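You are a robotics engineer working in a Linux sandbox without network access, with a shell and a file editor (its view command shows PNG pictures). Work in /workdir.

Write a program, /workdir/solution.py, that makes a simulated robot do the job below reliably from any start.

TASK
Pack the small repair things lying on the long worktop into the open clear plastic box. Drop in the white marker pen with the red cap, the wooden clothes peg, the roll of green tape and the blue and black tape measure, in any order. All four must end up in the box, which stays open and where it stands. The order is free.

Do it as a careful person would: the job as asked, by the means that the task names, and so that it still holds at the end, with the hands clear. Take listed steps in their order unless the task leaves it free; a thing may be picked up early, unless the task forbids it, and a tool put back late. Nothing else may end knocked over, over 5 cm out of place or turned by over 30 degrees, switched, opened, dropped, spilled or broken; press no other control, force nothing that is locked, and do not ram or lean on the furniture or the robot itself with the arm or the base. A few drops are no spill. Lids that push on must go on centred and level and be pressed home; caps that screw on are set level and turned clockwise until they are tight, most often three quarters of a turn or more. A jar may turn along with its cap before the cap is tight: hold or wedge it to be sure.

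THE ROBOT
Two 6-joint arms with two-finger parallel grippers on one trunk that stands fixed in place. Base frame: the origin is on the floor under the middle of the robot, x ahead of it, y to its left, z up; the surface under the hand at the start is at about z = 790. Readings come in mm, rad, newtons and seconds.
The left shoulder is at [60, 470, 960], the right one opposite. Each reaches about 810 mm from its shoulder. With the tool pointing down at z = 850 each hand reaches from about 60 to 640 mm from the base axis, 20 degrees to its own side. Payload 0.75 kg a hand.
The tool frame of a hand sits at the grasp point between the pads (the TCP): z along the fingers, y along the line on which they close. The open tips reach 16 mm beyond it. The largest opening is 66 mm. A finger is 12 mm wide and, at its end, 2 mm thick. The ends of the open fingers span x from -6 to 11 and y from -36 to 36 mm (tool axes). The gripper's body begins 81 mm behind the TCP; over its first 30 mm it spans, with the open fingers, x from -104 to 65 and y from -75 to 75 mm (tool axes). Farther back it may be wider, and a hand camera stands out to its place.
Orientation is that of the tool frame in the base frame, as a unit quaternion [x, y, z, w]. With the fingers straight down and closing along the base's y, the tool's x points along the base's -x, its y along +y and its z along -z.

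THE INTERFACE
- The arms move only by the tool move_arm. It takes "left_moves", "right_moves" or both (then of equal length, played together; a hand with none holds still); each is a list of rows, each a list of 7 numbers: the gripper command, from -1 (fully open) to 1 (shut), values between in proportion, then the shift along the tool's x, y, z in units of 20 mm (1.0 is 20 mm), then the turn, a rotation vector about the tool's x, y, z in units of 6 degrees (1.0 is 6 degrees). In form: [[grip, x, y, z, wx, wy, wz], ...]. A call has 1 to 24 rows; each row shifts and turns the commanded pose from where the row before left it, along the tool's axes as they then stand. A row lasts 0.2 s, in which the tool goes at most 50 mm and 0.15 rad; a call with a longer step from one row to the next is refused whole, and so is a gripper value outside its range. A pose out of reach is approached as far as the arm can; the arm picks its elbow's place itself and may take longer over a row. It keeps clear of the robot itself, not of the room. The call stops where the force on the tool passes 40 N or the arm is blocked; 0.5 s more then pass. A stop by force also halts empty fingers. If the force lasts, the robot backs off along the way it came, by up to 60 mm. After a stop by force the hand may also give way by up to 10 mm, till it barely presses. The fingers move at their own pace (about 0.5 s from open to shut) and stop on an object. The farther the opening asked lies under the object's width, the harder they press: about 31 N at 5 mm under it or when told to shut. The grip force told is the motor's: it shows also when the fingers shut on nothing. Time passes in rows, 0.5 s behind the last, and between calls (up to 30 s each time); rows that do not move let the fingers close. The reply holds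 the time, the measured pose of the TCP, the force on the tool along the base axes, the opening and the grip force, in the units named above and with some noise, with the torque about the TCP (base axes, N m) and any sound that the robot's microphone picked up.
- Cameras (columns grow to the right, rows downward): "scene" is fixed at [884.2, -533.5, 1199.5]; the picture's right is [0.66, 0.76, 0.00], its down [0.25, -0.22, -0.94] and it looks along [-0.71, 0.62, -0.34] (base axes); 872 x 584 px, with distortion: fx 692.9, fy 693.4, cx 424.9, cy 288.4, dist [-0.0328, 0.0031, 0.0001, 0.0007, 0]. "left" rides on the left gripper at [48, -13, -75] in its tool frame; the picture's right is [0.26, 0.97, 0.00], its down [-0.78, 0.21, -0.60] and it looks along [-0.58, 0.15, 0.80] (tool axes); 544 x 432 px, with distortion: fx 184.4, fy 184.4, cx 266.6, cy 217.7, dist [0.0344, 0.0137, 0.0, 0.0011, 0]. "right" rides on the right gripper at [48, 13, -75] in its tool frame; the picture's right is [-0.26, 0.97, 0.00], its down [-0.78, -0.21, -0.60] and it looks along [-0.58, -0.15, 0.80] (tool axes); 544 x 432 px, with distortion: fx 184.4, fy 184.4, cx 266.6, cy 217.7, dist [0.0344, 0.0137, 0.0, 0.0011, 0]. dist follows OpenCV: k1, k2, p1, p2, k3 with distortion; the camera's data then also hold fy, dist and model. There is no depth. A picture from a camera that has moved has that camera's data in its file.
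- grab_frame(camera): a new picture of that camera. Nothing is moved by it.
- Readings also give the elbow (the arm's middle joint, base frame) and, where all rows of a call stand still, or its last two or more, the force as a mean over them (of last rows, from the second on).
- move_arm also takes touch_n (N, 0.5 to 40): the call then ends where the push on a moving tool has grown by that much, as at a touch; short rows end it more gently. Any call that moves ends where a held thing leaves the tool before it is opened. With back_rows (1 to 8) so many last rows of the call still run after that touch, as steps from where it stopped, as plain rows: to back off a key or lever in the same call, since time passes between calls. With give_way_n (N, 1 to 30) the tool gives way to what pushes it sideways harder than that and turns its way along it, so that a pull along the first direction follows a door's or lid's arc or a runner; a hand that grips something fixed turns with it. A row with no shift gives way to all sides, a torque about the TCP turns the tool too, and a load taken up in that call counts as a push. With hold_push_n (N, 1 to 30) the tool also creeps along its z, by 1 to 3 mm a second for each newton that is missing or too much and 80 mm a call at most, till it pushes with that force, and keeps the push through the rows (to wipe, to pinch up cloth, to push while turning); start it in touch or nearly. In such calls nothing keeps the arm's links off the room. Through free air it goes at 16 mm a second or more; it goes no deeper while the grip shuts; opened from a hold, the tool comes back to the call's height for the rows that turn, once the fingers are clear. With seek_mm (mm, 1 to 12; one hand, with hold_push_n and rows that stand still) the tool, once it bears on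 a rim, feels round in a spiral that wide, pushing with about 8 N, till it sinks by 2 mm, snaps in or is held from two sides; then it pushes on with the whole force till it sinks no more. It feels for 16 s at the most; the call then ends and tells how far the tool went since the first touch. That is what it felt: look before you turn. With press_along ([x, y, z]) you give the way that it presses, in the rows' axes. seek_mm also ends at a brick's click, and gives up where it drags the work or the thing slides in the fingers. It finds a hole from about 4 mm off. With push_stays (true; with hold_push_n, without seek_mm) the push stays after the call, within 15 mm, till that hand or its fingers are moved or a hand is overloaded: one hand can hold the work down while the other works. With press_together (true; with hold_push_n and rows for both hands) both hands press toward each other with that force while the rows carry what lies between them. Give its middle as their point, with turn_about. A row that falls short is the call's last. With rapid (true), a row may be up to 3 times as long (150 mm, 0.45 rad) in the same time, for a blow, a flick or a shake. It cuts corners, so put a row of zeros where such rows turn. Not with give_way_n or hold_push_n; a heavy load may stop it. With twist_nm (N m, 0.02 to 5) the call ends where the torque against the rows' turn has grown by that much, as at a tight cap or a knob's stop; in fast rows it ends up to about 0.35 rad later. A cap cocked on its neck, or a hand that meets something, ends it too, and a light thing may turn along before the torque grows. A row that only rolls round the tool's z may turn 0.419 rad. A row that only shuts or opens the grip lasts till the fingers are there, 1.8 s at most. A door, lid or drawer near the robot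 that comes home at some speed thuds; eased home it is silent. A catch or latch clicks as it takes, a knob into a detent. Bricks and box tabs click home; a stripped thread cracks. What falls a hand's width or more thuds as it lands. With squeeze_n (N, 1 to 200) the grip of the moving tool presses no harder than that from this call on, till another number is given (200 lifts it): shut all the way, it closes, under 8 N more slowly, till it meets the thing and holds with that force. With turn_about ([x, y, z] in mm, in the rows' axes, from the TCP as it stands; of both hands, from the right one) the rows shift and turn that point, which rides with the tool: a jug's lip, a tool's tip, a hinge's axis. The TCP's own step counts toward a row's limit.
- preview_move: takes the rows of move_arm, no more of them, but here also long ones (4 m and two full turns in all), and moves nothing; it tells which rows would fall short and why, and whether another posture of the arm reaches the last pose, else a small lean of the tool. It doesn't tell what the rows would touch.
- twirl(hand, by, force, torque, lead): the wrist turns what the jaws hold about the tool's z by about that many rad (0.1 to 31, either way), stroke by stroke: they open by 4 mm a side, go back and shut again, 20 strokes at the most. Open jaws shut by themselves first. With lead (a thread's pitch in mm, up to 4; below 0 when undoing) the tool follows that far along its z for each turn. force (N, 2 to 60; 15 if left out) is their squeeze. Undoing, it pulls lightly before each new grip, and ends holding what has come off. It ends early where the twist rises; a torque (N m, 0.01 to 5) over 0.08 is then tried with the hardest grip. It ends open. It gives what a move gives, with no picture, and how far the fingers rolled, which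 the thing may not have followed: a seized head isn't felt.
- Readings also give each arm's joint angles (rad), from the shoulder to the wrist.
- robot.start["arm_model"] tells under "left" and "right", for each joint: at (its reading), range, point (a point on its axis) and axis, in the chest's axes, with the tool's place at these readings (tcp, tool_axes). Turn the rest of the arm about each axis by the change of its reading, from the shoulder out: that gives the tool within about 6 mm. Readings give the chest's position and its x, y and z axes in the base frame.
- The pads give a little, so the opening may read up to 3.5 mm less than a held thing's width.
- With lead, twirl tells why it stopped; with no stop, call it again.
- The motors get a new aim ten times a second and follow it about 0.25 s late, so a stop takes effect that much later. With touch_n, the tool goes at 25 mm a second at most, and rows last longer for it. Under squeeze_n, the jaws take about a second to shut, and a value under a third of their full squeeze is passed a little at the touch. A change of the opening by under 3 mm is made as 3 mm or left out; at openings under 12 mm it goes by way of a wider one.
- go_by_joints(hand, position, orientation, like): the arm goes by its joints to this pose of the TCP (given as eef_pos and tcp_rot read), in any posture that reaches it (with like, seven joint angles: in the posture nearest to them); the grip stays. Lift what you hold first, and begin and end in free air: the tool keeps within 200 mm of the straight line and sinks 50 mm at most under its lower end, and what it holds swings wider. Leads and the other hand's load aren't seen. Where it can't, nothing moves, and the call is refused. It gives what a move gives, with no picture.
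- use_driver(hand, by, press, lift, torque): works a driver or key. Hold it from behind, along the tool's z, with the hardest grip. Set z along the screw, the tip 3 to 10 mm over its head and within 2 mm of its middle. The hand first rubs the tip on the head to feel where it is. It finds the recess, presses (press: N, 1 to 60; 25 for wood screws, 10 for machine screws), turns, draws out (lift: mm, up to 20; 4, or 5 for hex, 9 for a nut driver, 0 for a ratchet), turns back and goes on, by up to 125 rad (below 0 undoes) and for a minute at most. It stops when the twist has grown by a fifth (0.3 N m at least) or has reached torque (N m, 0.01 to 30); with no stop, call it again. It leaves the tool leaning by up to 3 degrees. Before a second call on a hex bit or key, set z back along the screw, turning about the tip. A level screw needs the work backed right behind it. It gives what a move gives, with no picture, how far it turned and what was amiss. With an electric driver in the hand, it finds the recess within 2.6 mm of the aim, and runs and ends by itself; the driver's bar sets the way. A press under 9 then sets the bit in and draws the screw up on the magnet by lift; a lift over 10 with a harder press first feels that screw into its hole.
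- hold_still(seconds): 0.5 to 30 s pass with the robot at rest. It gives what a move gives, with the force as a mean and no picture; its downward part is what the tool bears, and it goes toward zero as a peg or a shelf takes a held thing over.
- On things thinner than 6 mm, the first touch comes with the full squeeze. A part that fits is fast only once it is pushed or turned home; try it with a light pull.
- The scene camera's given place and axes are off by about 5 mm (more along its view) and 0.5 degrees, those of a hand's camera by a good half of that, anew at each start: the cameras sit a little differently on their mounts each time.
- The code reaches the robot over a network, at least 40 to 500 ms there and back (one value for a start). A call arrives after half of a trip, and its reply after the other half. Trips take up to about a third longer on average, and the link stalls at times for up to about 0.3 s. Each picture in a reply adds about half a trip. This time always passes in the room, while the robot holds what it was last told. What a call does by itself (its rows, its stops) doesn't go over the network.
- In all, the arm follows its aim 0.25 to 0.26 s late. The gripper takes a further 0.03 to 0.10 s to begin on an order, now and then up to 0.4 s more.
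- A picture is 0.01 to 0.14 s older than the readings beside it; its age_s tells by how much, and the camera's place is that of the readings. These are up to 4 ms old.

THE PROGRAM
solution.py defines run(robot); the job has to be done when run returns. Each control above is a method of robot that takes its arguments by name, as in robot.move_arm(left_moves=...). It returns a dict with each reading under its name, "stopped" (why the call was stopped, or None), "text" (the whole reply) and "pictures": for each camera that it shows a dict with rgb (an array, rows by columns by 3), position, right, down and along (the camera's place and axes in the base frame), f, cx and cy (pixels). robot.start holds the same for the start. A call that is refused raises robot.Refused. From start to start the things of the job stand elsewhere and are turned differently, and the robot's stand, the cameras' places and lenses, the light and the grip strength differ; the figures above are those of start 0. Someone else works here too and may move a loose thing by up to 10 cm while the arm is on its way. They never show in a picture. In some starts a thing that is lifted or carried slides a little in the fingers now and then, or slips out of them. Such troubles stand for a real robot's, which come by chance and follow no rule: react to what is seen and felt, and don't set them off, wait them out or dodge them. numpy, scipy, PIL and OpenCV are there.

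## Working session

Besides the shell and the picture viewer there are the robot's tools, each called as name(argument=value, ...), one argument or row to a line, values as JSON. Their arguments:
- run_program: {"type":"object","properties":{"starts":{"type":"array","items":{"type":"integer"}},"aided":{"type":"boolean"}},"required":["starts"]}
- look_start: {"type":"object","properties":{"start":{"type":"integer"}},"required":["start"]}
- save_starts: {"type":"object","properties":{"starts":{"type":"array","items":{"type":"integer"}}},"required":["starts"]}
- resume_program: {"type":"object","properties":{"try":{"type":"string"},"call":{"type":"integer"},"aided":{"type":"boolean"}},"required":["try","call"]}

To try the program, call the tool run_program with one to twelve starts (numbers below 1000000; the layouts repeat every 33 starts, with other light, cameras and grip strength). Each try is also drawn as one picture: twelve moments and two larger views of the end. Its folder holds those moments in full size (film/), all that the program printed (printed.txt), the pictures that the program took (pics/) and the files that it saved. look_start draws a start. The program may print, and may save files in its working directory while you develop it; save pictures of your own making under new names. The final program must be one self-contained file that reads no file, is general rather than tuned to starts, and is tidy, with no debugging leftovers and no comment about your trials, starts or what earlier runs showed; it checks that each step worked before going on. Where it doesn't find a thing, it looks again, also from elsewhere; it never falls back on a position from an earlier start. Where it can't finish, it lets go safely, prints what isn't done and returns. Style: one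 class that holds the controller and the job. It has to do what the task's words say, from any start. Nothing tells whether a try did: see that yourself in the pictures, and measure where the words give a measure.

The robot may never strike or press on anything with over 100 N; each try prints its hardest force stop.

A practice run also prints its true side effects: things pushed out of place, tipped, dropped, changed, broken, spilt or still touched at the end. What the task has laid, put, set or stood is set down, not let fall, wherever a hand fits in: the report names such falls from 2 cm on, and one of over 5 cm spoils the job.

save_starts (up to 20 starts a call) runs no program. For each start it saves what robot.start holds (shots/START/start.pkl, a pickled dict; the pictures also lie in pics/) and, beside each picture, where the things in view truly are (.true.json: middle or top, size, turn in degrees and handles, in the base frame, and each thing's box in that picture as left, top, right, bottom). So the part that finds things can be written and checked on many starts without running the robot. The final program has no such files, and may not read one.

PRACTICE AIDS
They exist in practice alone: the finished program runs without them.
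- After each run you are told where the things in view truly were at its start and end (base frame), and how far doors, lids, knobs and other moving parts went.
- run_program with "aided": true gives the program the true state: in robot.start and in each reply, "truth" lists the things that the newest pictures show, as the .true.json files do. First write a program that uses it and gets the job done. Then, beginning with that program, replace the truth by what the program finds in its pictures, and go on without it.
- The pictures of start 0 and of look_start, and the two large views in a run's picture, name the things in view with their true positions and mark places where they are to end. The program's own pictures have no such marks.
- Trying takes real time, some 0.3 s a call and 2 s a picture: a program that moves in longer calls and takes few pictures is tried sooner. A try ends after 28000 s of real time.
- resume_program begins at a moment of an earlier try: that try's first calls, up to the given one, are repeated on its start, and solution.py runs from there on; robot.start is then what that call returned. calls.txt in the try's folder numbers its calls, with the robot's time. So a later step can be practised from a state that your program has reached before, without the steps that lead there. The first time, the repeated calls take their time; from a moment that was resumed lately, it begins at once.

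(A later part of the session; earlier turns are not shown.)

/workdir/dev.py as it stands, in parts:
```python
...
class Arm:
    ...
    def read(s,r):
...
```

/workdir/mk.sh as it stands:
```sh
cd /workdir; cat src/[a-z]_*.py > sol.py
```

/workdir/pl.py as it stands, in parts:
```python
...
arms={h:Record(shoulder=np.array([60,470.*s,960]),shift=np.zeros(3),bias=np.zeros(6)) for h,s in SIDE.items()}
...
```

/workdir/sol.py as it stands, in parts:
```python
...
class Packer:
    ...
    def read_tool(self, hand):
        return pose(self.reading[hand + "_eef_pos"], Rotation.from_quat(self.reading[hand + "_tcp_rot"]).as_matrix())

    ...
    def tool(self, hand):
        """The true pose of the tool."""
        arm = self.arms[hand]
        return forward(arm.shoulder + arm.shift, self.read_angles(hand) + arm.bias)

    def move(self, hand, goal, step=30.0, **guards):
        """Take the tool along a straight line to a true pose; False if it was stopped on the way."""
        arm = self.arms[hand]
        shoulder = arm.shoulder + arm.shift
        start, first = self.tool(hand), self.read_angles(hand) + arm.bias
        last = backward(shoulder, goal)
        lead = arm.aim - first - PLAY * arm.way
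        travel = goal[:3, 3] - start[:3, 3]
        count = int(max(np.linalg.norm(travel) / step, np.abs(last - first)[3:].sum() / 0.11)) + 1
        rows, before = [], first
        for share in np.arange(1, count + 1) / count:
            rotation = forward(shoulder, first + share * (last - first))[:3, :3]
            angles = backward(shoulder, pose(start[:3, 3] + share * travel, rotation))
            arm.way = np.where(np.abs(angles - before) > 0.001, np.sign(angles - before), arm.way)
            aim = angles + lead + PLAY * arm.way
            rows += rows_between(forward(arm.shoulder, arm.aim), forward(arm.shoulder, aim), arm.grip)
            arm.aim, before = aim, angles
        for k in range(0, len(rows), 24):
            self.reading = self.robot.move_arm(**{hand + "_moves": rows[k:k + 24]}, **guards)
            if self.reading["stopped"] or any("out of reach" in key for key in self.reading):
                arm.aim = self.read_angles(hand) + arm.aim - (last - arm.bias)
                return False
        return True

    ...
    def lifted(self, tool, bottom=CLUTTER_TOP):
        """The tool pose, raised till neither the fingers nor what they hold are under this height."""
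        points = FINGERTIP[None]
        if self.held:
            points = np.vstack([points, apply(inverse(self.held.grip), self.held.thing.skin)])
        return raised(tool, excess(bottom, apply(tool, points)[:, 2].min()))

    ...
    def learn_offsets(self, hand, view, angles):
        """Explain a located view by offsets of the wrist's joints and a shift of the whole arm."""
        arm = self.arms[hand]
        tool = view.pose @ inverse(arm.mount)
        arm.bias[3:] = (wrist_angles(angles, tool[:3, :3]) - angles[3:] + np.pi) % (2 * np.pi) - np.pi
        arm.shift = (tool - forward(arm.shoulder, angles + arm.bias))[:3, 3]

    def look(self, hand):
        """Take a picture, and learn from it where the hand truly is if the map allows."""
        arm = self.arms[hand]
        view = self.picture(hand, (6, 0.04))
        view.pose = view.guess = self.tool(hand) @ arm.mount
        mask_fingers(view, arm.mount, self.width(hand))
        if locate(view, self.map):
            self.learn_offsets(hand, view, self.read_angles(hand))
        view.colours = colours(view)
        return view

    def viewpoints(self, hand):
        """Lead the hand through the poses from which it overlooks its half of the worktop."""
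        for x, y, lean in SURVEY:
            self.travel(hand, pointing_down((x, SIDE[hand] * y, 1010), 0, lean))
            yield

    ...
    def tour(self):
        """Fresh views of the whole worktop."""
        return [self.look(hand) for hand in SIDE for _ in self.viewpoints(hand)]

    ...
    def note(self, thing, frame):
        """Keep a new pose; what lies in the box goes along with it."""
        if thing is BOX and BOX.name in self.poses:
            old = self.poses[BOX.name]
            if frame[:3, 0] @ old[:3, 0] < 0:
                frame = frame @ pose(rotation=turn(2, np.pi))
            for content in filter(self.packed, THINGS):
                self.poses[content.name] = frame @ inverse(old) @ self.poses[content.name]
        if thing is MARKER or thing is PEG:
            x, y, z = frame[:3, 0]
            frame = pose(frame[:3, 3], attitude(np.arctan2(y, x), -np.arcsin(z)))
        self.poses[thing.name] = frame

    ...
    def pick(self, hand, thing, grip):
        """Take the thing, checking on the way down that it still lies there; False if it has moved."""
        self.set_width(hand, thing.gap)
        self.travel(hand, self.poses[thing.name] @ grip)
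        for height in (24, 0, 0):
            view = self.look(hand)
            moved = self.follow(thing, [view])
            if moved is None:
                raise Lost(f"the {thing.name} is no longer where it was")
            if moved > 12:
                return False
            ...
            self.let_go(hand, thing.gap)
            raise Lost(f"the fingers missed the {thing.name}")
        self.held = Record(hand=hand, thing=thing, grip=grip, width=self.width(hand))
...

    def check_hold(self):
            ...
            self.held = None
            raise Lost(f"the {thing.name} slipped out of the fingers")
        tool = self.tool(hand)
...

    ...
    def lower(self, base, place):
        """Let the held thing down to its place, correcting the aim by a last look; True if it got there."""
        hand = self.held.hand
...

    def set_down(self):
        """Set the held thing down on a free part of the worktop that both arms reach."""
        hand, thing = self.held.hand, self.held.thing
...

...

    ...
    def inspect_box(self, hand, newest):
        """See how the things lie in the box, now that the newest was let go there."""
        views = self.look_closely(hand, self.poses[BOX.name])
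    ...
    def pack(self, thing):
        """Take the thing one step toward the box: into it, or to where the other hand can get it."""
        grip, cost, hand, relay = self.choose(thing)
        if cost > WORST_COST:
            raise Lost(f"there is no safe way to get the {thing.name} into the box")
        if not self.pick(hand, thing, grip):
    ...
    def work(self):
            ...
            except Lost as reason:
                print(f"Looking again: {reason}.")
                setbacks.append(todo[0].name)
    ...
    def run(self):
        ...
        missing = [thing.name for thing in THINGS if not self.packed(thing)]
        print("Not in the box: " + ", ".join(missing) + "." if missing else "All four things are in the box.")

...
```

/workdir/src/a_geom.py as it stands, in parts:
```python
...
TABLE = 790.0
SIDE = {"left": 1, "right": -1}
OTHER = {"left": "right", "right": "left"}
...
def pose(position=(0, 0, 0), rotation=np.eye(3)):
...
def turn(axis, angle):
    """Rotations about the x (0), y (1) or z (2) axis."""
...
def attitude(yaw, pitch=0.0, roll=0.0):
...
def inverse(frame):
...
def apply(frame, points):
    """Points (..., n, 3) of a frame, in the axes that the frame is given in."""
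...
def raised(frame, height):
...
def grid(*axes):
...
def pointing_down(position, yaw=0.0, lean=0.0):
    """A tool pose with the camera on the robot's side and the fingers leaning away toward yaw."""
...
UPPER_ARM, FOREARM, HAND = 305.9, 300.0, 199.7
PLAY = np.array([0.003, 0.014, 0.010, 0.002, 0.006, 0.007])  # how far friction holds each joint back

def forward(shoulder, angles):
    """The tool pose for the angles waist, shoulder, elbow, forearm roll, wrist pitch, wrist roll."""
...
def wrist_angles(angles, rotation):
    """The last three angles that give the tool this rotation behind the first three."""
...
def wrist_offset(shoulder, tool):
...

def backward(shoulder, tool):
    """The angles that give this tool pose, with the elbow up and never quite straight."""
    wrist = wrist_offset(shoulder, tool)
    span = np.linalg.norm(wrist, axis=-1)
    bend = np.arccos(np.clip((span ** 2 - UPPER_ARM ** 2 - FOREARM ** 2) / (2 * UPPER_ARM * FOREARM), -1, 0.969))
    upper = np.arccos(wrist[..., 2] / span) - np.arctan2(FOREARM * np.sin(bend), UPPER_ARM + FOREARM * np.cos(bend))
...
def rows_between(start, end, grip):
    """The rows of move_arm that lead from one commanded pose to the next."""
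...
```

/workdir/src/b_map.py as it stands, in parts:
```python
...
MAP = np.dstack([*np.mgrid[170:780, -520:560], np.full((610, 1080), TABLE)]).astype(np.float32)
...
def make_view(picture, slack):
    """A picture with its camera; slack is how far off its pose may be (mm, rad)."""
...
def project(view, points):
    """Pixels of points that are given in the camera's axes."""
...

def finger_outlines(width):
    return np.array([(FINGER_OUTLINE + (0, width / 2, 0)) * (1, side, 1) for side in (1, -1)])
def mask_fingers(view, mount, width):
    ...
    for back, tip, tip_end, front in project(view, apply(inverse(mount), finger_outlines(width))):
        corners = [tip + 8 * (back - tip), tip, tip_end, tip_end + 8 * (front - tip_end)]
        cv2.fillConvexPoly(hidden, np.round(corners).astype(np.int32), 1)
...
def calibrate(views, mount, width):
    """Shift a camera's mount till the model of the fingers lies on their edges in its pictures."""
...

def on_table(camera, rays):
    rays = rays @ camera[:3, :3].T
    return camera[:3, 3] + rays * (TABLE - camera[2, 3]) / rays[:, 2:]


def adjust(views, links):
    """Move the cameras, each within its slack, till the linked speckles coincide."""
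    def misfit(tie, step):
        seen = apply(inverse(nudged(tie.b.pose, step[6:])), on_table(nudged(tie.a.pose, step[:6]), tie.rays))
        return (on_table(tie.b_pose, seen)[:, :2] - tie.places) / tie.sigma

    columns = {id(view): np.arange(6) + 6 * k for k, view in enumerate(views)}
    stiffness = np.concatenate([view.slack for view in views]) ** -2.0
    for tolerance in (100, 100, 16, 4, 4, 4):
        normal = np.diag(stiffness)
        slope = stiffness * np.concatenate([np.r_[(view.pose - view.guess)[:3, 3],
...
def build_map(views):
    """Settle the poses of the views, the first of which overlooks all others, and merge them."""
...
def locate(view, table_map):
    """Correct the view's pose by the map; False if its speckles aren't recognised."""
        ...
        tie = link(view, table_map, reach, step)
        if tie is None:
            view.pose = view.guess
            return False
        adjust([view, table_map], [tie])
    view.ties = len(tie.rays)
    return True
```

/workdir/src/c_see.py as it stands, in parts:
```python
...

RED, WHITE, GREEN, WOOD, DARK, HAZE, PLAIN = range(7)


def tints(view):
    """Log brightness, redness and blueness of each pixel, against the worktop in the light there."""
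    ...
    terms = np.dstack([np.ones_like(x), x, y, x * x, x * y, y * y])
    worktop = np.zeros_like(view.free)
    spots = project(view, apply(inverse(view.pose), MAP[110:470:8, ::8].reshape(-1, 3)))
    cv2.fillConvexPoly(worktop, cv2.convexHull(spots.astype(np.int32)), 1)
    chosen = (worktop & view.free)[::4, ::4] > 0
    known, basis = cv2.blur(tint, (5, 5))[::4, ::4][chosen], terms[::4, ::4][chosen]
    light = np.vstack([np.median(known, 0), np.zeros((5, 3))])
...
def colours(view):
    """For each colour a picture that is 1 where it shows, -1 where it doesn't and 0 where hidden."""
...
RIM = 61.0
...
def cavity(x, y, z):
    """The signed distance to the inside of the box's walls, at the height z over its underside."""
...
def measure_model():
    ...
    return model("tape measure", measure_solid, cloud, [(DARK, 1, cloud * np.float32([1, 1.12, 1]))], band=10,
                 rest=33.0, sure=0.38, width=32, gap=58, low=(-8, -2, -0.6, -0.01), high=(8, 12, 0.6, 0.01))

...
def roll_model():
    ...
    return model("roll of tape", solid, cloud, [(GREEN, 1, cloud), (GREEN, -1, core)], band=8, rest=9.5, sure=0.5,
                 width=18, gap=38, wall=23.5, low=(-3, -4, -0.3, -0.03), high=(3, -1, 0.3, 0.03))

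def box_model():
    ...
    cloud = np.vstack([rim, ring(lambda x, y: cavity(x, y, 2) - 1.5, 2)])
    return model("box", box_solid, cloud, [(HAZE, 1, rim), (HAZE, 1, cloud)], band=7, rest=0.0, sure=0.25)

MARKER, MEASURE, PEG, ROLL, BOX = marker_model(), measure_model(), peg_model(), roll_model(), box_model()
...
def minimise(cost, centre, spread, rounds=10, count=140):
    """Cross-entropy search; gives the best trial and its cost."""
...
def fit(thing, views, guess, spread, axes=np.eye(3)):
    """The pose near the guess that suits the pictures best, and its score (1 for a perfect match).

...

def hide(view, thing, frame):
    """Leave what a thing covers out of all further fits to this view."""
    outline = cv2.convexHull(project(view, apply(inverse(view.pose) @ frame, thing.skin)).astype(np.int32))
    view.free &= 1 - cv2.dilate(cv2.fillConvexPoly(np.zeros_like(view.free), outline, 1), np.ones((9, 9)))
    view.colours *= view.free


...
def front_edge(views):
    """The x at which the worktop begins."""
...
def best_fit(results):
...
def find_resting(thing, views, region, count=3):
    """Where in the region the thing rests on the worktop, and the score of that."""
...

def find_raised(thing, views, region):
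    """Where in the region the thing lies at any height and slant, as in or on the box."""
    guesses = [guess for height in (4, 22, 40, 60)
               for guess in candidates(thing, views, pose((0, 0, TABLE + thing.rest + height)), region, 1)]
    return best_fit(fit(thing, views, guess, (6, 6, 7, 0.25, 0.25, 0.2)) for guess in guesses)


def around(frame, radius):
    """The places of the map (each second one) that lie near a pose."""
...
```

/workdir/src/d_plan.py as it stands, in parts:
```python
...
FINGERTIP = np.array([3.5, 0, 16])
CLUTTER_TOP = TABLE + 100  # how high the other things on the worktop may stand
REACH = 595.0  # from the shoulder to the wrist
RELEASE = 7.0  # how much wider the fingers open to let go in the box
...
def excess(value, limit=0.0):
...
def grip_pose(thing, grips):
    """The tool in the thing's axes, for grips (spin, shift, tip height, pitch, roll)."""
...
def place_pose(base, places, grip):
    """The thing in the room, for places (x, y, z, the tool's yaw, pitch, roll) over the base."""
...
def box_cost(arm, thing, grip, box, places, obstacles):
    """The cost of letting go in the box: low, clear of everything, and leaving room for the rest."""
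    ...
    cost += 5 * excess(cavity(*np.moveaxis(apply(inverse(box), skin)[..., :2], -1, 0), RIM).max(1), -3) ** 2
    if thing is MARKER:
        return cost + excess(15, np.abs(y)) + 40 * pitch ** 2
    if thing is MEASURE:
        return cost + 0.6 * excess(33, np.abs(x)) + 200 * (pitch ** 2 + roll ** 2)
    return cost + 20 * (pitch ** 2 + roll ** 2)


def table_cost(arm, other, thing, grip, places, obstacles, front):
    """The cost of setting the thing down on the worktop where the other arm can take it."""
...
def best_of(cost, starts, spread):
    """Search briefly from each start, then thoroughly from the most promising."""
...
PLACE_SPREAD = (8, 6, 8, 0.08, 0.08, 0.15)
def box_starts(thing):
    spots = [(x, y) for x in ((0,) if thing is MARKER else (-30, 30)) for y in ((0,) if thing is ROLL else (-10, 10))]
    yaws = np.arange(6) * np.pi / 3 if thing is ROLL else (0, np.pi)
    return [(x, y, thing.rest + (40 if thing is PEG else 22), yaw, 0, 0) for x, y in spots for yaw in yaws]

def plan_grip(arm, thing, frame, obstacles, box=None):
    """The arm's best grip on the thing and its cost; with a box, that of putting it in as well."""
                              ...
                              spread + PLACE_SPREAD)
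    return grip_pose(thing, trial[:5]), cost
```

View /workdir/v/a.png

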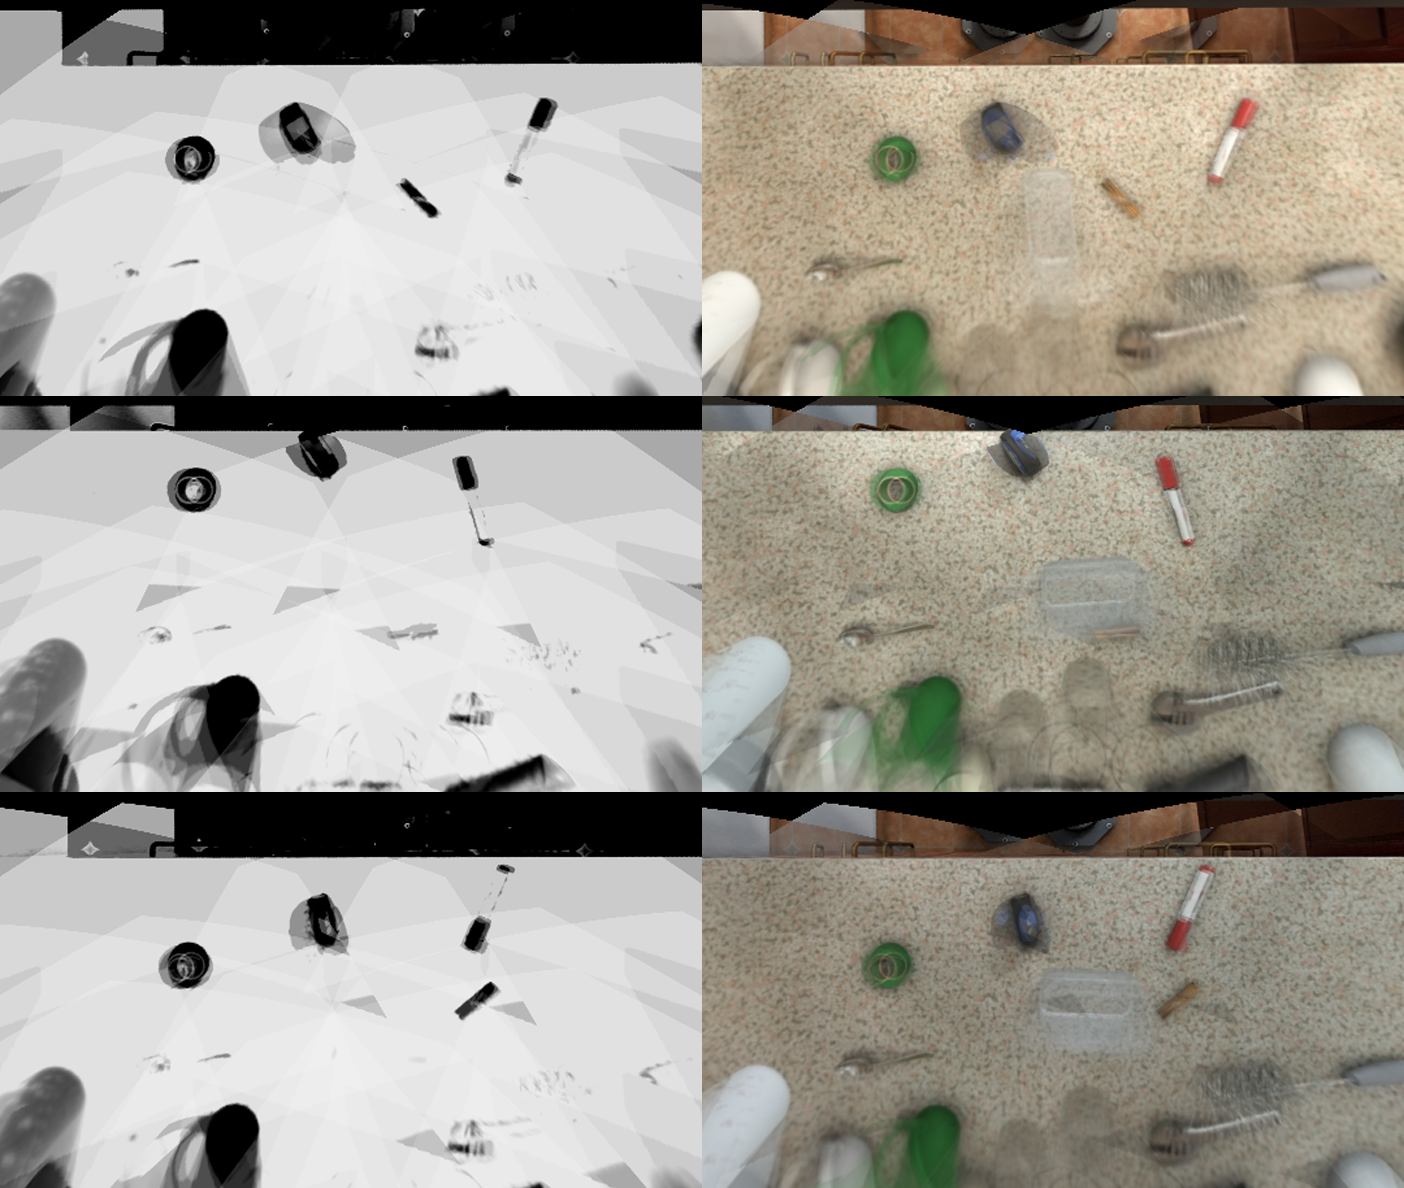

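```bash
cd /workdir && cp -r src src_old1 && python - <<'E'
s=open('src/a_geom.py').read()
s=s.replace("-1, 0.969))","-1, 0.91))")
s=s.replace("PLAY = np.array([0.003, 0.014, 0.010, 0.002, 0.006, 0.007])","PLAY = np.array([0.003, 0.018, 0.008, 0.002, 0.006, 0.006])")
open('src/a_geom.py','w').write(s)

s=open('src/b_map.py').read()
s=s.replace('''def finger_outlines(width):''','''def on_table(camera, rays):
    """Where rays, given in a camera's axes, meet the worktop's plane; far off if they rise."""
    rays = rays @ camera[:3, :3].T
    return camera[:3, 3] + rays * (TABLE - camera[2, 3]) / np.minimum(rays[:, 2:], -1e-3)


def footprint(view):
    """The x and the y of the place on the worktop's plane that each pixel shows."""
    lens = np.array([[view.focal[0], 0, view.centre[0]], [0, view.focal[1], view.centre[1]], [0, 0, 1]])
    pixels = grid(*map(np.arange, view.free.shape))[:, None, ::-1].copy()
    rays = cv2.undistortPoints(pixels, lens, np.array(view.dist))[:, 0]
    return on_table(view.pose, np.column_stack([rays, np.ones(len(rays))])).T[:2].reshape(2, *view.free.shape)


def finger_outlines(width):''',1)
s=s.replace('''def on_table(camera, rays):
    rays = rays @ camera[:3, :3].T
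    return camera[:3, 3] + rays * (TABLE - camera[2, 3]) / rays[:, 2:]


''','')
s=s.replace('''        if tie is None:
            view.pose = view.guess
            return False
        adjust([view, table_map], [tie])
    view.ties = len(tie.rays)
    return True''','''        if tie is None or len(tie.rays) < 30:
            view.pose = view.guess
            return False
        adjust([view, table_map], [tie])
    return True''')
s=s.replace("corners = [tip + 8 * (back - tip), tip, tip_end, tip_end + 8 * (front - tip_end)]","corners = [tip + 14 * (back - tip), tip, tip_end, tip_end + 14 * (front - tip_end)]")
open('src/b_map.py','w').write(s)

s=open('src/c_see.py').read()
s=s.replace("\n\nRED, WHITE","\nRED, WHITE",1) if "\n\n\nRED, WHITE" in s else s
s=s.replace('''    worktop = np.zeros_like(view.free)
    spots = project(view, apply(inverse(view.pose), MAP[110:470:8, ::8].reshape(-1, 3)))
    cv2.fillConvexPoly(worktop, cv2.convexHull(spots.astype(np.int32)), 1)
    chosen = (worktop & view.free)[::4, ::4] > 0
''','''    ahead, aside = footprint(view)[:, ::4, ::4]
    chosen = view.free[::4, ::4] > 0
    worktop = chosen & (ahead > 280) & (ahead < 640) & (np.abs(aside) < 540)
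    chosen = worktop if worktop.sum() > 100 else chosen
''')
s=s.replace('''def hide(view, thing, frame):
    """Leave what a thing covers out of all further fits to this view."""
    outline = cv2.convexHull(project(view, apply(inverse(view.pose) @ frame, thing.skin)).astype(np.int32))
    view.free &= 1 - cv2.dilate(cv2.fillConvexPoly(np.zeros_like(view.free), outline, 1), np.ones((9, 9)))
    view.colours *= view.free
''','''def masked(view, keep):
    """A copy of the view in which only these pixels count."""
    free = view.free & keep.astype(np.uint8)
    return Record(**{**vars(view), "free": free, "colours": view.colours * free})


def without(view, thing, frame, margin=5):
    """The view less what a thing covers in it."""
    points = apply(inverse(view.pose) @ frame, thing.skin)
    cover = np.zeros_like(view.free)
    if (points[:, 2] > 1).any():
        cv2.fillConvexPoly(cover, cv2.convexHull(project(view, points[points[:, 2] > 1]).astype(np.int32)), 1)
    return masked(view, cv2.dilate(cover, np.ones((margin, margin))) == 0)
''')
s=s.replace('''    return best_fit(fit(thing, views, guess, (6, 6, 7, 0.25, 0.25, 0.2)) for guess in guesses)
''','''    fits = [fit(thing, views, guess, (6, 6, 7, 0.25, 0.25, 0.2)) for guess in guesses + list(hints)]
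    return max(fits, key=lambda result: result[1] - 0.002 * result[0][2, 3])
''')
s=s.replace('''def find_raised(thing, views, region):
    """Where in the region the thing lies at any height and slant, as in or on the box."""''','''def find_raised(thing, views, region, hints=()):
    """Where in the region the thing lies at any height and slant; of like fits the lower one counts."""''')
s=s.replace('''def around(frame, radius):''','''def apart(thing, a, b):
    """How far two poses of a thing differ, leaving aside turns that it looks the same after."""
    points = np.zeros((1, 3)) if thing is ROLL else np.array([[50.0, 0, 0], [-50, 0, 0]])
    return min(np.linalg.norm(apply(a, points) - apply(b, way * points), axis=1).max() for way in (1, -1))


def around(frame, radius):''')
s=s.replace("width=18, gap=38, wall=23.5, low=(-3, -4, -0.3, -0.03), high=(3, -1, 0.3, 0.03)","width=16, gap=38, wall=23.5, low=(-3, -4, -0.45, -0.03), high=(3, -1, 0.45, 0.03)")
s=s.replace("low=(-8, -2, -0.6, -0.01), high=(8, 12, 0.6, 0.01)","low=(-6, -6, -0.6, -0.01), high=(6, 8, 0.6, 0.01)")
s=s.replace("sure=0.25)","sure=0.22)")
open('src/c_see.py','w').write(s)

s=open('src/d_plan.py').read()
s=s.replace("REACH = 595.0","REACH = 588.0")
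s=s.replace('''    if thing is MARKER:
        return cost + excess(15, np.abs(y)) + 40 * pitch ** 2
    if thing is MEASURE:
        return cost + 0.6 * excess(33, np.abs(x)) + 200 * (pitch ** 2 + roll ** 2)
    return cost + 20 * (pitch ** 2 + roll ** 2)
''','''    if thing is ROLL:
        return cost + 1.5 * excess(38, np.abs(x)) + 150 * (pitch ** 2 + roll ** 2)
    if thing is MEASURE:
        return cost + 0.5 * excess(33, np.abs(x)) + excess(5, np.abs(y)) + 200 * (pitch ** 2 + roll ** 2)
    return cost + 40 * pitch ** 2 + 20 * roll ** 2 * (thing is PEG)
''')
s=s.replace("(40 if thing is PEG else 22)","(10 if thing is ROLL else 28)")
s=s.replace('''    spots = [(x, y) for x in ((0,) if thing is MARKER else (-30, 30)) for y in ((0,) if thing is ROLL else (-10, 10))]''','''    spots = [(x, y) for x in ((0,) if thing is MARKER else (-32, 32)) for y in ((0,) if thing is ROLL else (-12, 12))]''')
open('src/d_plan.py','w').write(s)
E
cat > src/e_ctrl.py <<'E'
# ------------------------------------------------------------------------------------------ the job

THINGS = (ROLL, MEASURE, MARKER, PEG)  # packed in this order, they lie lowest
SURVEY = [(275, 310, 0.0), (430, 300, 0.26), (450, 140, 0.55), (400, 60, 0.3), (275, 80, 0.0)]  # x, y, lean
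CARRY = TABLE + 90  # things are carried just over the box and the tape measure
RELAY_COST = 20.0  # of passing a thing to the other hand by way of the worktop
WORST_COST = 150.0  # no plan that costs more is carried out
ATTEMPTS = 5  # for each thing


class Packer:
    """The controller of both arms, and the job.  A step that fails raises RuntimeError."""

    def __init__(self, robot):
        self.robot, self.reading = robot, robot.start
        self.arms, self.map, self.front, self.worktop = {}, None, None, None
        self.poses = {}  # by name: where the box and the things were last seen
        self.held, self.relays = None, []
        for hand, side in SIDE.items():
            tool = self.read_tool(hand)
            shoulder = np.array([60.0, 470.0 * side, 960.0])
            camera = make_view(robot.start["pictures"][hand], (1, 1)).pose
            # aim: the commanded angles.  A joint stops short of them by sag + play * way, where way is
            # the sign of its last motion.  The true angles and place are the read ones plus bias and shift.
            self.arms[hand] = Record(shoulder=shoulder, aim=backward(shoulder, tool), grip=-1.0,
                                     sag=np.zeros(6), play=PLAY, way=np.zeros(6),
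                                     bias=np.zeros(6), shift=np.zeros(3), mount=inverse(tool) @ camera)

    # ---- moving

    def read_tool(self, hand):
        return pose(self.reading[hand + "_eef_pos"], Rotation.from_quat(self.reading[hand + "_tcp_rot"]).as_matrix())

    def read_angles(self, hand):
        return backward(self.arms[hand].shoulder, self.read_tool(hand), 1.0)

    def width(self, hand):
        return float(self.reading[hand + "_width"])

    def tool(self, hand):
        """The true pose of the tool."""
        arm = self.arms[hand]
        return forward(arm.shoulder + arm.shift, self.read_angles(hand) + arm.bias)

    def rows_to(self, hand, goal, step):
        """The rows that take the tool along a straight line to a true pose, leading each joint past its play."""
        arm = self.arms[hand]
        shoulder = arm.shoulder + arm.shift
        start, first, last = self.tool(hand), self.read_angles(hand) + arm.bias, backward(shoulder, goal)
        travel = (goal - start)[:3, 3]
        count = int(max(np.linalg.norm(travel) / step, np.abs(last - first)[3:].sum() / 0.11)) + 1
        rows, before, lead = [], first, arm.aim - first
        for share in np.arange(1, count + 1) / count:
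            rotation = forward(shoulder, first + share * (last - first))[:3, :3]
            angles = backward(shoulder, pose(start[:3, 3] + share * travel, rotation))
            turning = np.abs(angles - before) > 0.002
            arm.way = np.where(turning, np.sign(angles - before), arm.way)
            lead = np.where(turning, arm.sag + arm.play * arm.way - arm.bias, lead)
            rows += rows_between(forward(arm.shoulder, arm.aim), forward(arm.shoulder, angles + lead), arm.grip)
            arm.aim, before = angles + lead, np.where(turning, angles, before)
        return rows

    def settle(self, hand):
        for _ in range(5):
            before = self.read_tool(hand)
            self.reading = self.robot.hold_still(seconds=0.5)
            if np.linalg.norm((self.read_tool(hand) - before)[:3, 3]) < 4:
                break

    def move(self, hand, goal, step=30.0):
        """Move the tool to a true pose and let it come to rest; how far it ends from there."""
        arm = self.arms[hand]
        first, way = self.read_angles(hand), arm.way
        rows, stopped = self.rows_to(hand, goal, step), False
        while rows and not stopped:
            self.reading, rows = self.robot.move_arm(**{hand + "_moves": rows[:24]}), rows[24:]
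            stopped = self.reading["stopped"] or any("out of reach" in key for key in self.reading)
        if stopped:
            arm.aim = self.read_angles(hand)
        self.settle(hand)
        if not stopped:
            self.learn_play(hand, first, way)
        return np.linalg.norm((self.tool(hand) - goal)[:3, 3])

    def learn_play(self, hand, first, way):
        """Take the sag and the play of the joints from where a move left them."""
        arm, angles = self.arms[hand], self.read_angles(hand)
        lag, turned = arm.aim - angles, (angles - first) * arm.way
        reversed_on_the_spot = (arm.way == -way) & (turned > 0.003) & (np.abs(angles - first)[1:3].max() < 0.2)
        surprise = (lag - arm.sag) * arm.way - arm.play
        arm.play = np.clip(arm.play + 0.3 * surprise * reversed_on_the_spot, 0.4 * PLAY, 1.7 * PLAY)
        arm.sag = np.where(np.abs(turned) > 0.003, lag - arm.play * arm.way, arm.sag)

    def move_exactly(self, hand, goal):
        """Move slowly, and correct once if need be; how far the tool ends from the goal."""
        error = self.move(hand, goal, 14)
        return self.move(hand, goal, 14) if 2.5 < error < 14 else error

    def set_width(self, hand, width):
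        arm = self.arms[hand]
        arm.grip = float(np.clip(1 - width / 33, -1, 1))
        self.reading = self.robot.move_arm(**{hand + "_moves": [[arm.grip, 0, 0, 0, 0, 0, 0]]})

    def lifted(self, tool, bottom=CARRY):
        """The tool pose, raised till neither the fingers nor what they hold are under this height."""
        points = FINGERTIP[None]
        if self.held:
            points = np.vstack([points, apply(inverse(self.held.grip), self.held.thing.skin)])
        return raised(tool, excess(bottom, apply(tool, points)[:, 2].min()))

    def rise(self, hand):
        tool = self.tool(hand)
        if (self.lifted(tool) - tool)[2, 3] > 8:
            self.move(hand, self.lifted(tool), 20)

    def park(self, hand):
        rest = pointing_down((290, 380 * SIDE[hand], 1040))
        if np.linalg.norm((rest - self.tool(hand))[:3, 3]) > 50:
            self.rise(hand)
            self.move(hand, rest)

    def travel(self, hand, goal):
        """Take the tool over everything in the way to above the goal."""
        self.park(OTHER[hand])
        self.rise(hand)
        self.move(hand, self.lifted(goal), 22 if self.held else 30)

    # ---- looking

    def picture(self, camera, slack):
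        return make_view(self.robot.grab_frame(camera=camera)["pictures"][camera], slack)

    def learn_offsets(self, hand, view, angles):
        """Explain a located view by offsets of the wrist's joints and a shift of the whole arm."""
        arm = self.arms[hand]
        tool = view.pose @ inverse(arm.mount)
        arm.bias[3:] = (wrist_angles(angles, tool[:3, :3]) - angles[3:] + np.pi) % (2 * np.pi) - np.pi
        arm.shift = (tool - forward(arm.shoulder, angles + arm.bias))[:3, 3]

    def on_worktop(self, view):
        """The view less the floor and the drawers before the worktop."""
        return masked(view, footprint(view)[0] > self.front + 3)

    def look(self, hand):
        """Take a picture, and learn from it where the hand truly is if the map allows."""
        arm = self.arms[hand]
        view = self.picture(hand, (6, 0.04))
        view.pose = view.guess = self.tool(hand) @ arm.mount
        mask_fingers(view, arm.mount, self.width(hand))
        if locate(view, self.map):
            self.learn_offsets(hand, view, self.read_angles(hand))
        view.colours = colours(view)
        return self.on_worktop(view)

    def viewpoints(self, hand):
        """Lead the hand through the poses from which it overlooks its half of the worktop."""
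        for x, y, lean in SURVEY:
            self.travel(hand, pointing_down((x, SIDE[hand] * y, 1010), 0, lean))
            yield

    def survey(self):
        """Picture the worktop with all cameras, calibrate those of the hands and build the map."""
        for hand in SIDE:
            self.park(hand)
        views, latest = [self.picture("scene", (6, 0.009))], {}
        for hand, arm in self.arms.items():
            taken = [(self.picture(hand, (5, 0.07)), self.tool(hand)) for _ in self.viewpoints(hand)]
            arm.mount = calibrate([view for view, _ in taken], arm.mount, self.width(hand))
            for view, tool in taken:
                view.pose = view.guess = tool @ arm.mount
                mask_fingers(view, arm.mount, self.width(hand))
                views.append(view)
            latest[hand] = views[-1], self.read_angles(hand)
        self.map = build_map(views)
        for hand in SIDE:
            self.learn_offsets(hand, *latest[hand])
        for view in views:
            view.colours = colours(view)
        self.front = front_edge(views[1:])
        ahead, aside = MAP[::2, ::2, 0] - self.front, MAP[::2, ::2, 1]
        self.worktop = (ahead > 5) & (ahead < 380) & (np.abs(aside) < 460)
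        return [self.on_worktop(view) for view in views]

    def tour(self):
        """Fresh views of the whole worktop."""
        for hand in SIDE:
            self.rise(hand)
            self.set_width(hand, 66)
        return [self.look(hand) for hand in SIDE for _ in self.viewpoints(hand)]

    def look_closely(self, frame, first="left"):
        """Views from as steeply above this pose as each hand gets, if it gets near at all."""
        views = []
        for hand in (first, OTHER[first]):
            shoulder = self.arms[hand].shoulder
            x, y = frame[:2, 3] - shoulder[:2]
            if np.hypot(x, y) > 760:
                continue
            self.rise(hand)
            self.set_width(hand, 66)
            tools = pointing_down((*frame[:2, 3], TABLE + 25), np.arctan2(y, x), np.arange(0, 0.7, 0.05))
            for aside in (50, -50):
                choices = tools @ pose((-28, aside, -165))
                too_far = excess(np.linalg.norm(wrist_offset(shoulder, choices), axis=1), REACH - 15)
                self.travel(hand, choices[too_far.argmin()])
                views.append(self.look(hand))
        return views

    # ---- keeping track

    def note(self, thing, frame):
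        """Keep a new pose; what lies in the box goes along with it."""
        if thing is BOX and BOX.name in self.poses:
            old = self.poses[BOX.name]
            if frame[:3, 0] @ old[:3, 0] < 0:
                frame = frame @ pose(rotation=turn(2, np.pi))
            for content in list(filter(self.packed, THINGS)):
                self.poses[content.name] = frame @ inverse(old) @ self.poses[content.name]
        if thing is MARKER or thing is PEG:
            x, y, z = frame[:3, 0]
            frame = pose(frame[:3, 3], attitude(np.arctan2(y, x), -np.arcsin(z)))
        self.poses[thing.name] = frame

    def packed(self, thing):
        """Whether the thing was last seen inside the box's walls, with its middle under the rim."""
        if thing.name not in self.poses or BOX.name not in self.poses:
            return False
        x, y, z = (inverse(self.poses[BOX.name]) @ self.poses[thing.name])[:3, 3]
        return z < RIM - 2 and cavity(x, y, RIM) < 0

    def obstacles(self, thing):
        return [(other, self.poses[other.name]) for other in (BOX, *THINGS)
                if other is not thing and other.name in self.poses]

    def beside_box(self, views):
        return [without(view, BOX, self.poses[BOX.name]) for view in views] if BOX.name in self.poses else views

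    def take_stock(self, views):
        """Find the box and the things beside it in views of the whole worktop; look closer where in doubt."""
        frame, score = find_resting(BOX, views, self.worktop)
        frame, score = find_resting(BOX, self.look_closely(frame), self.worktop & around(frame, 150))
        if score >= BOX.sure:
            self.note(BOX, frame)
        views = self.beside_box(views)
        for thing in THINGS:
            frame, score = find_resting(thing, views, self.worktop)
            if score >= thing.sure:
                self.note(thing, frame)
            elif not self.packed(thing):
                self.search(thing, [self.poses.pop(thing.name, None), self.poses.get(BOX.name), frame])

    def search(self, thing, places):
        """Look closely at these places for a thing that doesn't show from afar."""
        for place in (place for place in places if place is not None):
            views = self.look_closely(place)
            frame, score = find_resting(thing, self.beside_box(views), self.worktop & around(place, 200))
            if score < thing.sure and place is self.poses.get(BOX.name):
                frame, score = find_raised(thing, views, around(place, 80))
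            if score >= thing.sure:
                return self.note(thing, frame)

    def refind(self, thing, views):
        """The pose of a thing that someone may have moved a little; None if it isn't seen."""
        old = self.poses[thing.name]
        frame, score = fit(thing, views, old, (4, 4, 0, 0, 0, 0.08 * (thing is not ROLL)))
        if thing is BOX or score < thing.sure + 0.1:
            elsewhere, rival = find_resting(thing, views, self.worktop & around(old, 140), 2)
            if rival > score + 0.06:
                frame, score = elsewhere, rival
        return frame if score >= thing.sure - 0.06 else None

    # ---- handling

    def choose(self, thing):
        """The best way to take a thing: its cost, the hand, the grip, and whether it goes by the other hand."""
        frame, box, obstacles = self.poses[thing.name], self.poses[BOX.name], self.obstacles(thing)
        spans = {hand: np.linalg.norm(frame[:2, 3] - arm.shoulder[:2]) for hand, arm in self.arms.items()}
        options = [Record(hand=hand, relay=False, **plan_grip(self.arms[hand], thing, frame, obstacles, box))
                   for hand in SIDE if spans[hand] <= max(740, min(spans.values()))]
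        best = min(options, key=lambda option: option.cost)
        if best.cost > RELAY_COST + 10 and self.relays.count(thing.name) < 2:
            other = self.arms[OTHER[best.hand]]
            handy = pose((*other.shoulder[:2] + (320, 380 * SIDE[best.hand]), TABLE + thing.rest))
            inside = [(content, at) for content, at in obstacles if content is BOX or self.packed(content)]
            onward = plan_grip(other, thing, handy, inside, box)["cost"]
            taking = plan_grip(self.arms[best.hand], thing, frame, obstacles)
            options.append(Record(hand=best.hand, relay=True, grip=taking["grip"],
                                  cost=RELAY_COST + onward + excess(taking["cost"], 10)))
        return min(options, key=lambda option: option.cost)

    def pick(self, hand, thing, grip):
        """Take the thing, checking on the way down that it still lies there; False if it has moved."""
        self.rise(hand)
        self.set_width(hand, thing.gap)
        self.travel(hand, self.poses[thing.name] @ grip)
        views = []
        for height in (26, 0):
            views.append(self.look(hand))
            frame = self.refind(thing, views[-1:])
            if frame is None:
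                raise RuntimeError(f"the {thing.name} is no longer where it was")
            if apart(thing, frame, self.poses[thing.name]) > 12:
                self.note(thing, frame)
                return False
            spread = (2, 2, 0, 0, 0, 0.04 * (thing is not ROLL))
            self.note(thing, fit(thing, views, self.poses[thing.name], spread)[0])
            self.move_exactly(hand, raised(self.poses[thing.name] @ grip, height))
        self.set_width(hand, 0)
        if abs(self.width(hand) - thing.width) > 6:
            self.let_go(hand, thing.gap)
            raise RuntimeError(f"the fingers missed the {thing.name}")
        self.held = Record(hand=hand, thing=thing, width=self.width(hand),
                           grip=inverse(self.poses.pop(thing.name)) @ self.tool(hand))
        self.held.grip[:3, 3] += self.held.grip[:3, 1] * ((grip - self.held.grip)[:3, 3] @ self.held.grip[:3, 1])
        self.held.grip[:3, :3] = grip[:3, :3]
        self.rise(hand)
        self.check_hold()
        return True

    def check_hold(self):
        """Feel that the thing is still held and see how it lies in the fingers; gives the rest of the view."""
        hand, thing = self.held.hand, self.held.thing
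        if self.width(hand) < 0.5 * self.held.width:
            self.held = None
            self.note(thing, self.tool(hand))
            raise RuntimeError(f"the {thing.name} slipped out of the fingers")
        view = self.look(hand)
        tool = self.tool(hand)
        spread = (4, 1, 3, 0.04, 0.04, 0) if thing is ROLL else (4, 0, 3, 0, 0.06, 0)
        frame, score = fit(thing, [view], tool @ inverse(self.held.grip), spread, tool[:3, :3])
        if score > thing.sure - 0.1:
            self.held.grip = inverse(frame) @ tool
        return without(view, thing, frame, 9)

    def let_go(self, hand, width):
        self.set_width(hand, width)
        self.held = None
        self.move(hand, raised(self.tool(hand) @ pose((0, 0, -20)), 12), 10)
        self.rise(hand)

    def lower(self, base, place):
        """Let the held thing down to its place, correcting the aim by a last look; True if it got there."""
        hand = self.held.hand
        if self.move_exactly(hand, raised(place_pose(base, place, self.held.grip) @ self.held.grip, 16)) > 12:
            return False
        self.check_hold()
        return self.move(hand, place_pose(base, place, self.held.grip) @ self.held.grip, 8) < 14

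    def set_down(self):
        """Set the held thing down on a free part of the worktop that both arms reach."""
        hand, thing = self.held.hand, self.held.thing
        starts = [(x, y, TABLE + thing.rest + 1.5, yaw, 0, 0) for x in self.front + np.array([70, 140])
                  for y in (-150, -75, 0, 75, 150) for yaw in np.arange(4) * np.pi / 2]

        def cost(places):
            return table_cost(self.arms[hand], self.arms[OTHER[hand]], thing, self.held.grip, places,
                              self.obstacles(thing), self.front)

        place, _ = best_of(cost, starts, (20, 20, 1, 0.3, 0.02, 0.05))
        self.travel(hand, place_pose(np.eye(4), place, self.held.grip) @ self.held.grip)
        self.check_hold()
        place, _ = minimise(cost, place, (3, 3, 1, 0.03, 0.02, 0.03))
        self.lower(np.eye(4), place)
        self.relays.append(thing.name)
        frame = self.tool(hand) @ inverse(self.held.grip)
        self.let_go(hand, thing.gap)
        self.search(thing, [frame])

    def box_stayed(self, view):
        """Whether the box still stands where it stood; a new place is noted."""
        frame = self.refind(BOX, [view])
        if frame is not None and apart(BOX, frame, self.poses[BOX.name]) > 10:
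            self.note(BOX, frame)
            return False
        return frame is not None

    def put_in(self):
        """Carry the held thing into the box and let it go there; gives its pose then, or None if it can't."""
        hand, thing = self.held.hand, self.held.thing

        def cost(places):
            return box_cost(self.arms[hand], thing, self.held.grip, self.poses[BOX.name], places, self.obstacles(thing))

        def goal():
            return place_pose(self.poses[BOX.name], place, self.held.grip) @ self.held.grip

        for _ in range(3):
            place, lowest = best_of(cost, box_starts(thing), PLACE_SPREAD)
            if lowest > WORST_COST:
                break
            self.travel(hand, goal())
            if not self.box_stayed(self.check_hold()):
                continue
            self.move_exactly(hand, self.lifted(goal(), TABLE + RIM + 10))
            self.check_hold()
            place, lowest = minimise(cost, place, np.multiply(PLACE_SPREAD, 0.3))
            if lowest < WORST_COST and self.lower(self.poses[BOX.name], place):
                frame = self.tool(hand) @ inverse(self.held.grip)
                self.let_go(hand, self.width(hand) + RELEASE + 1)
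                return frame
        return None

    def inspect_box(self, hand, newest, release):
        """See how the things lie in the box, now that the newest was let go there."""
        views = self.look_closely(self.poses[BOX.name], hand)
        box = self.refind(BOX, views)
        if box is None:
            raise RuntimeError("the box is no longer where it was")
        self.note(BOX, box)
        for thing in list(filter(self.packed, THINGS)):
            frame, score = fit(thing, views, self.poses[thing.name], (3, 5, 3, 0.1, 0.1, 0.1))
            if score > thing.sure:
                self.note(thing, frame)
        fallen = [raised(release, -drop) for drop in (5, 20)]
        frame, score = best_fit([find_raised(newest, views, around(box, 70), fallen),
                                 find_resting(newest, self.beside_box(views), self.worktop & around(box, 200), 2)])
        self.note(newest, frame if score > newest.sure - 0.1 else fallen[1])

    def pack(self, thing):
        """Take the thing one step toward the box: into it, or to where the other hand can get it."""
        if BOX.name not in self.poses or thing.name not in self.poses:
            raise RuntimeError(f"the {thing.name if BOX.name in self.poses else BOX.name} wasn't found")
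        plan = self.choose(thing)
        if plan.cost > WORST_COST:
            raise RuntimeError(f"there is no safe way to get the {thing.name} into the box")
        if not self.pick(plan.hand, thing, plan.grip):
            return
        release = None if plan.relay else self.put_in()
        if release is None:
            self.set_down()
        else:
            self.inspect_box(plan.hand, thing, release)

    def work(self):
        """Pack thing after thing, till a last tour shows none of them beside the box."""
        self.take_stock(self.survey())
        tries, checked = {thing.name: 0 for thing in THINGS}, False
        while True:
            todo = [thing for thing in THINGS if not self.packed(thing) and tries[thing.name] < 2 * ATTEMPTS]
            if not todo and checked:
                return
            checked = not todo
            if todo:
                thing = min(todo, key=lambda thing: tries[thing.name] // ATTEMPTS)
                tries[thing.name] += 1
                try:
                    self.pack(thing)
                    continue
                except RuntimeError as reason:
                    print(f"Looking again: {reason}.")
                    tries[thing.name] += 1
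            self.take_stock(self.tour())

    def run(self):
        self.work()
        for hand in SIDE:
            self.park(hand)
        missing = [thing.name for thing in THINGS if not self.packed(thing)]
        print("Not in the box: " + ", ".join(missing) + "." if missing else "All four things are in the box.")


def run(robot):
    Packer(robot).run()
E
python - <<'E'
s=open('/workdir/src/a_geom.py').read()
s=s.replace('''def backward(shoulder, tool):
    """The angles that give this tool pose, with the elbow up and never quite straight."""''','''def backward(shoulder, tool, straightest=0.91):
    """The angles that give this tool pose, with the elbow up and the cosine of its bend limited."""''')
s=s.replace('''    bend = np.arccos(np.clip((span ** 2 - UPPER_ARM ** 2 - FOREARM ** 2) / (2 * UPPER_ARM * FOREARM), -1, 0.91))''','''    cosine = (span ** 2 - UPPER_ARM ** 2 - FOREARM ** 2) / (2 * UPPER_ARM * FOREARM)
    bend = np.arccos(np.clip(cosine, -1, straightest))''')
open('/workdir/src/a_geom.py','w').write(s)
s=open('/workdir/src/d_plan.py').read()
s=s.replace("    return grip_pose(thing, trial[:5]), cost\n","    return {\"grip\": grip_pose(thing, trial[:5]), \"cost\": cost}\n")
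open('/workdir/src/d_plan.py','w').write(s)
E
sh mk.sh; cat tab2.py | head -20; cat pl.py | head -50
```

```text
import json,numpy as np
L=np.array([60,470]);R=np.array([60,-470])
def layout(s):
    th={}
    for c in ['scene','left','right']:
        for t in json.load(open(f'shots/{s}/pics/000_{c}.true.json'))['things']:
            th[t['name']]=t
    return th
if __name__=='__main__':
  for s in range(33):
    th=layout(s)
    o=f'{s:2d} '
    for n in ['food box','marker pen','clothes peg','insulating tape','tape measure']:
        c=np.array(th[n]['centre'][:2])
        o+=f"{n[:6]} L{np.linalg.norm(c-L):4.0f} R{np.linalg.norm(c-R):4.0f} "
        if n=='food box':
            a=[(np.degrees(np.arctan2(*(c-S)[::-1]))-th[n]['yaw']+90)%180-90 for S in (L,R)]
            o+='(%3.0f %3.0f)'%tuple(a)
        o+='| '
    print(o)
from lg import *
from tab2 import layout
import time,sys
N={'marker pen':MARKER,'tape measure':MEASURE,'clothes peg':PEG,'insulating tape':ROLL,'food box':BOX}
arms={h:Record(shoulder=np.array([60,470.*s,960]),shift=np.zeros(3),bias=np.zeros(6)) for h,s in SIDE.items()}
for s in eval(sys.argv[1]):
    L=layout(s); W={n:pose((*L[n]['centre'][:2],790+T.rest),attitude(np.radians(L[n]['yaw']))) for n,T in N.items()}
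    box=W['food box']; out=f'{s:2d} '; t0=time.time()
    for n,T in list(N.items())[:4]:
        obs=[(N[k],F) for k,F in W.items() if k!=n]; res=[]
        for h,a in arms.items():
            F=W[n]; relay=np.linalg.norm(F[:2,3]-a.shoulder[:2])>700
            if relay: F=pose((340,-70*SIDE[h]*-1,790+T.rest),attitude(0.))
            tr,c=plan_packing(a,T,F,box,[o for o in obs if not relay or np.linalg.norm((o[1]-box)[:2,3])<70])
            res.append((c+15*relay,h[0].upper() if relay else h[0],tr,c))
        res.sort(key=lambda r:r[0]); _,h,tr,c=res[0]
        G=grip_pose(T,tr[:5]*((0,1,1,1,1) if T is ROLL else 1)); P=place_pose(box,tr[5:]); tool=P@G
        fc=clearance(apply(tool[None],finger_points(T.width+RELEASE)),obs)[0]; sk=clearance(apply(P[None],T.skin),obs)[0]
        d=np.arange(0,50,1.); fall=d[np.argmax(clearance(apply(raised(P,-d),T.skin),obs)<0)]
        W[n]=raised(P,-fall+1)
        out+=f"| {h}{c:3.0f}({res[1][3]:3.0f}) {tr[5]:3.0f},{tr[6]:3.0f} h{tr[7]-T.rest-2:2.0f} f{fall:2.0f} l{np.degrees(np.arccos(-tool[2,2])):2.0f} c{fc:.0f}/{sk:.0f} "
    print(out,round(time.time()-t0),flush=True)
```

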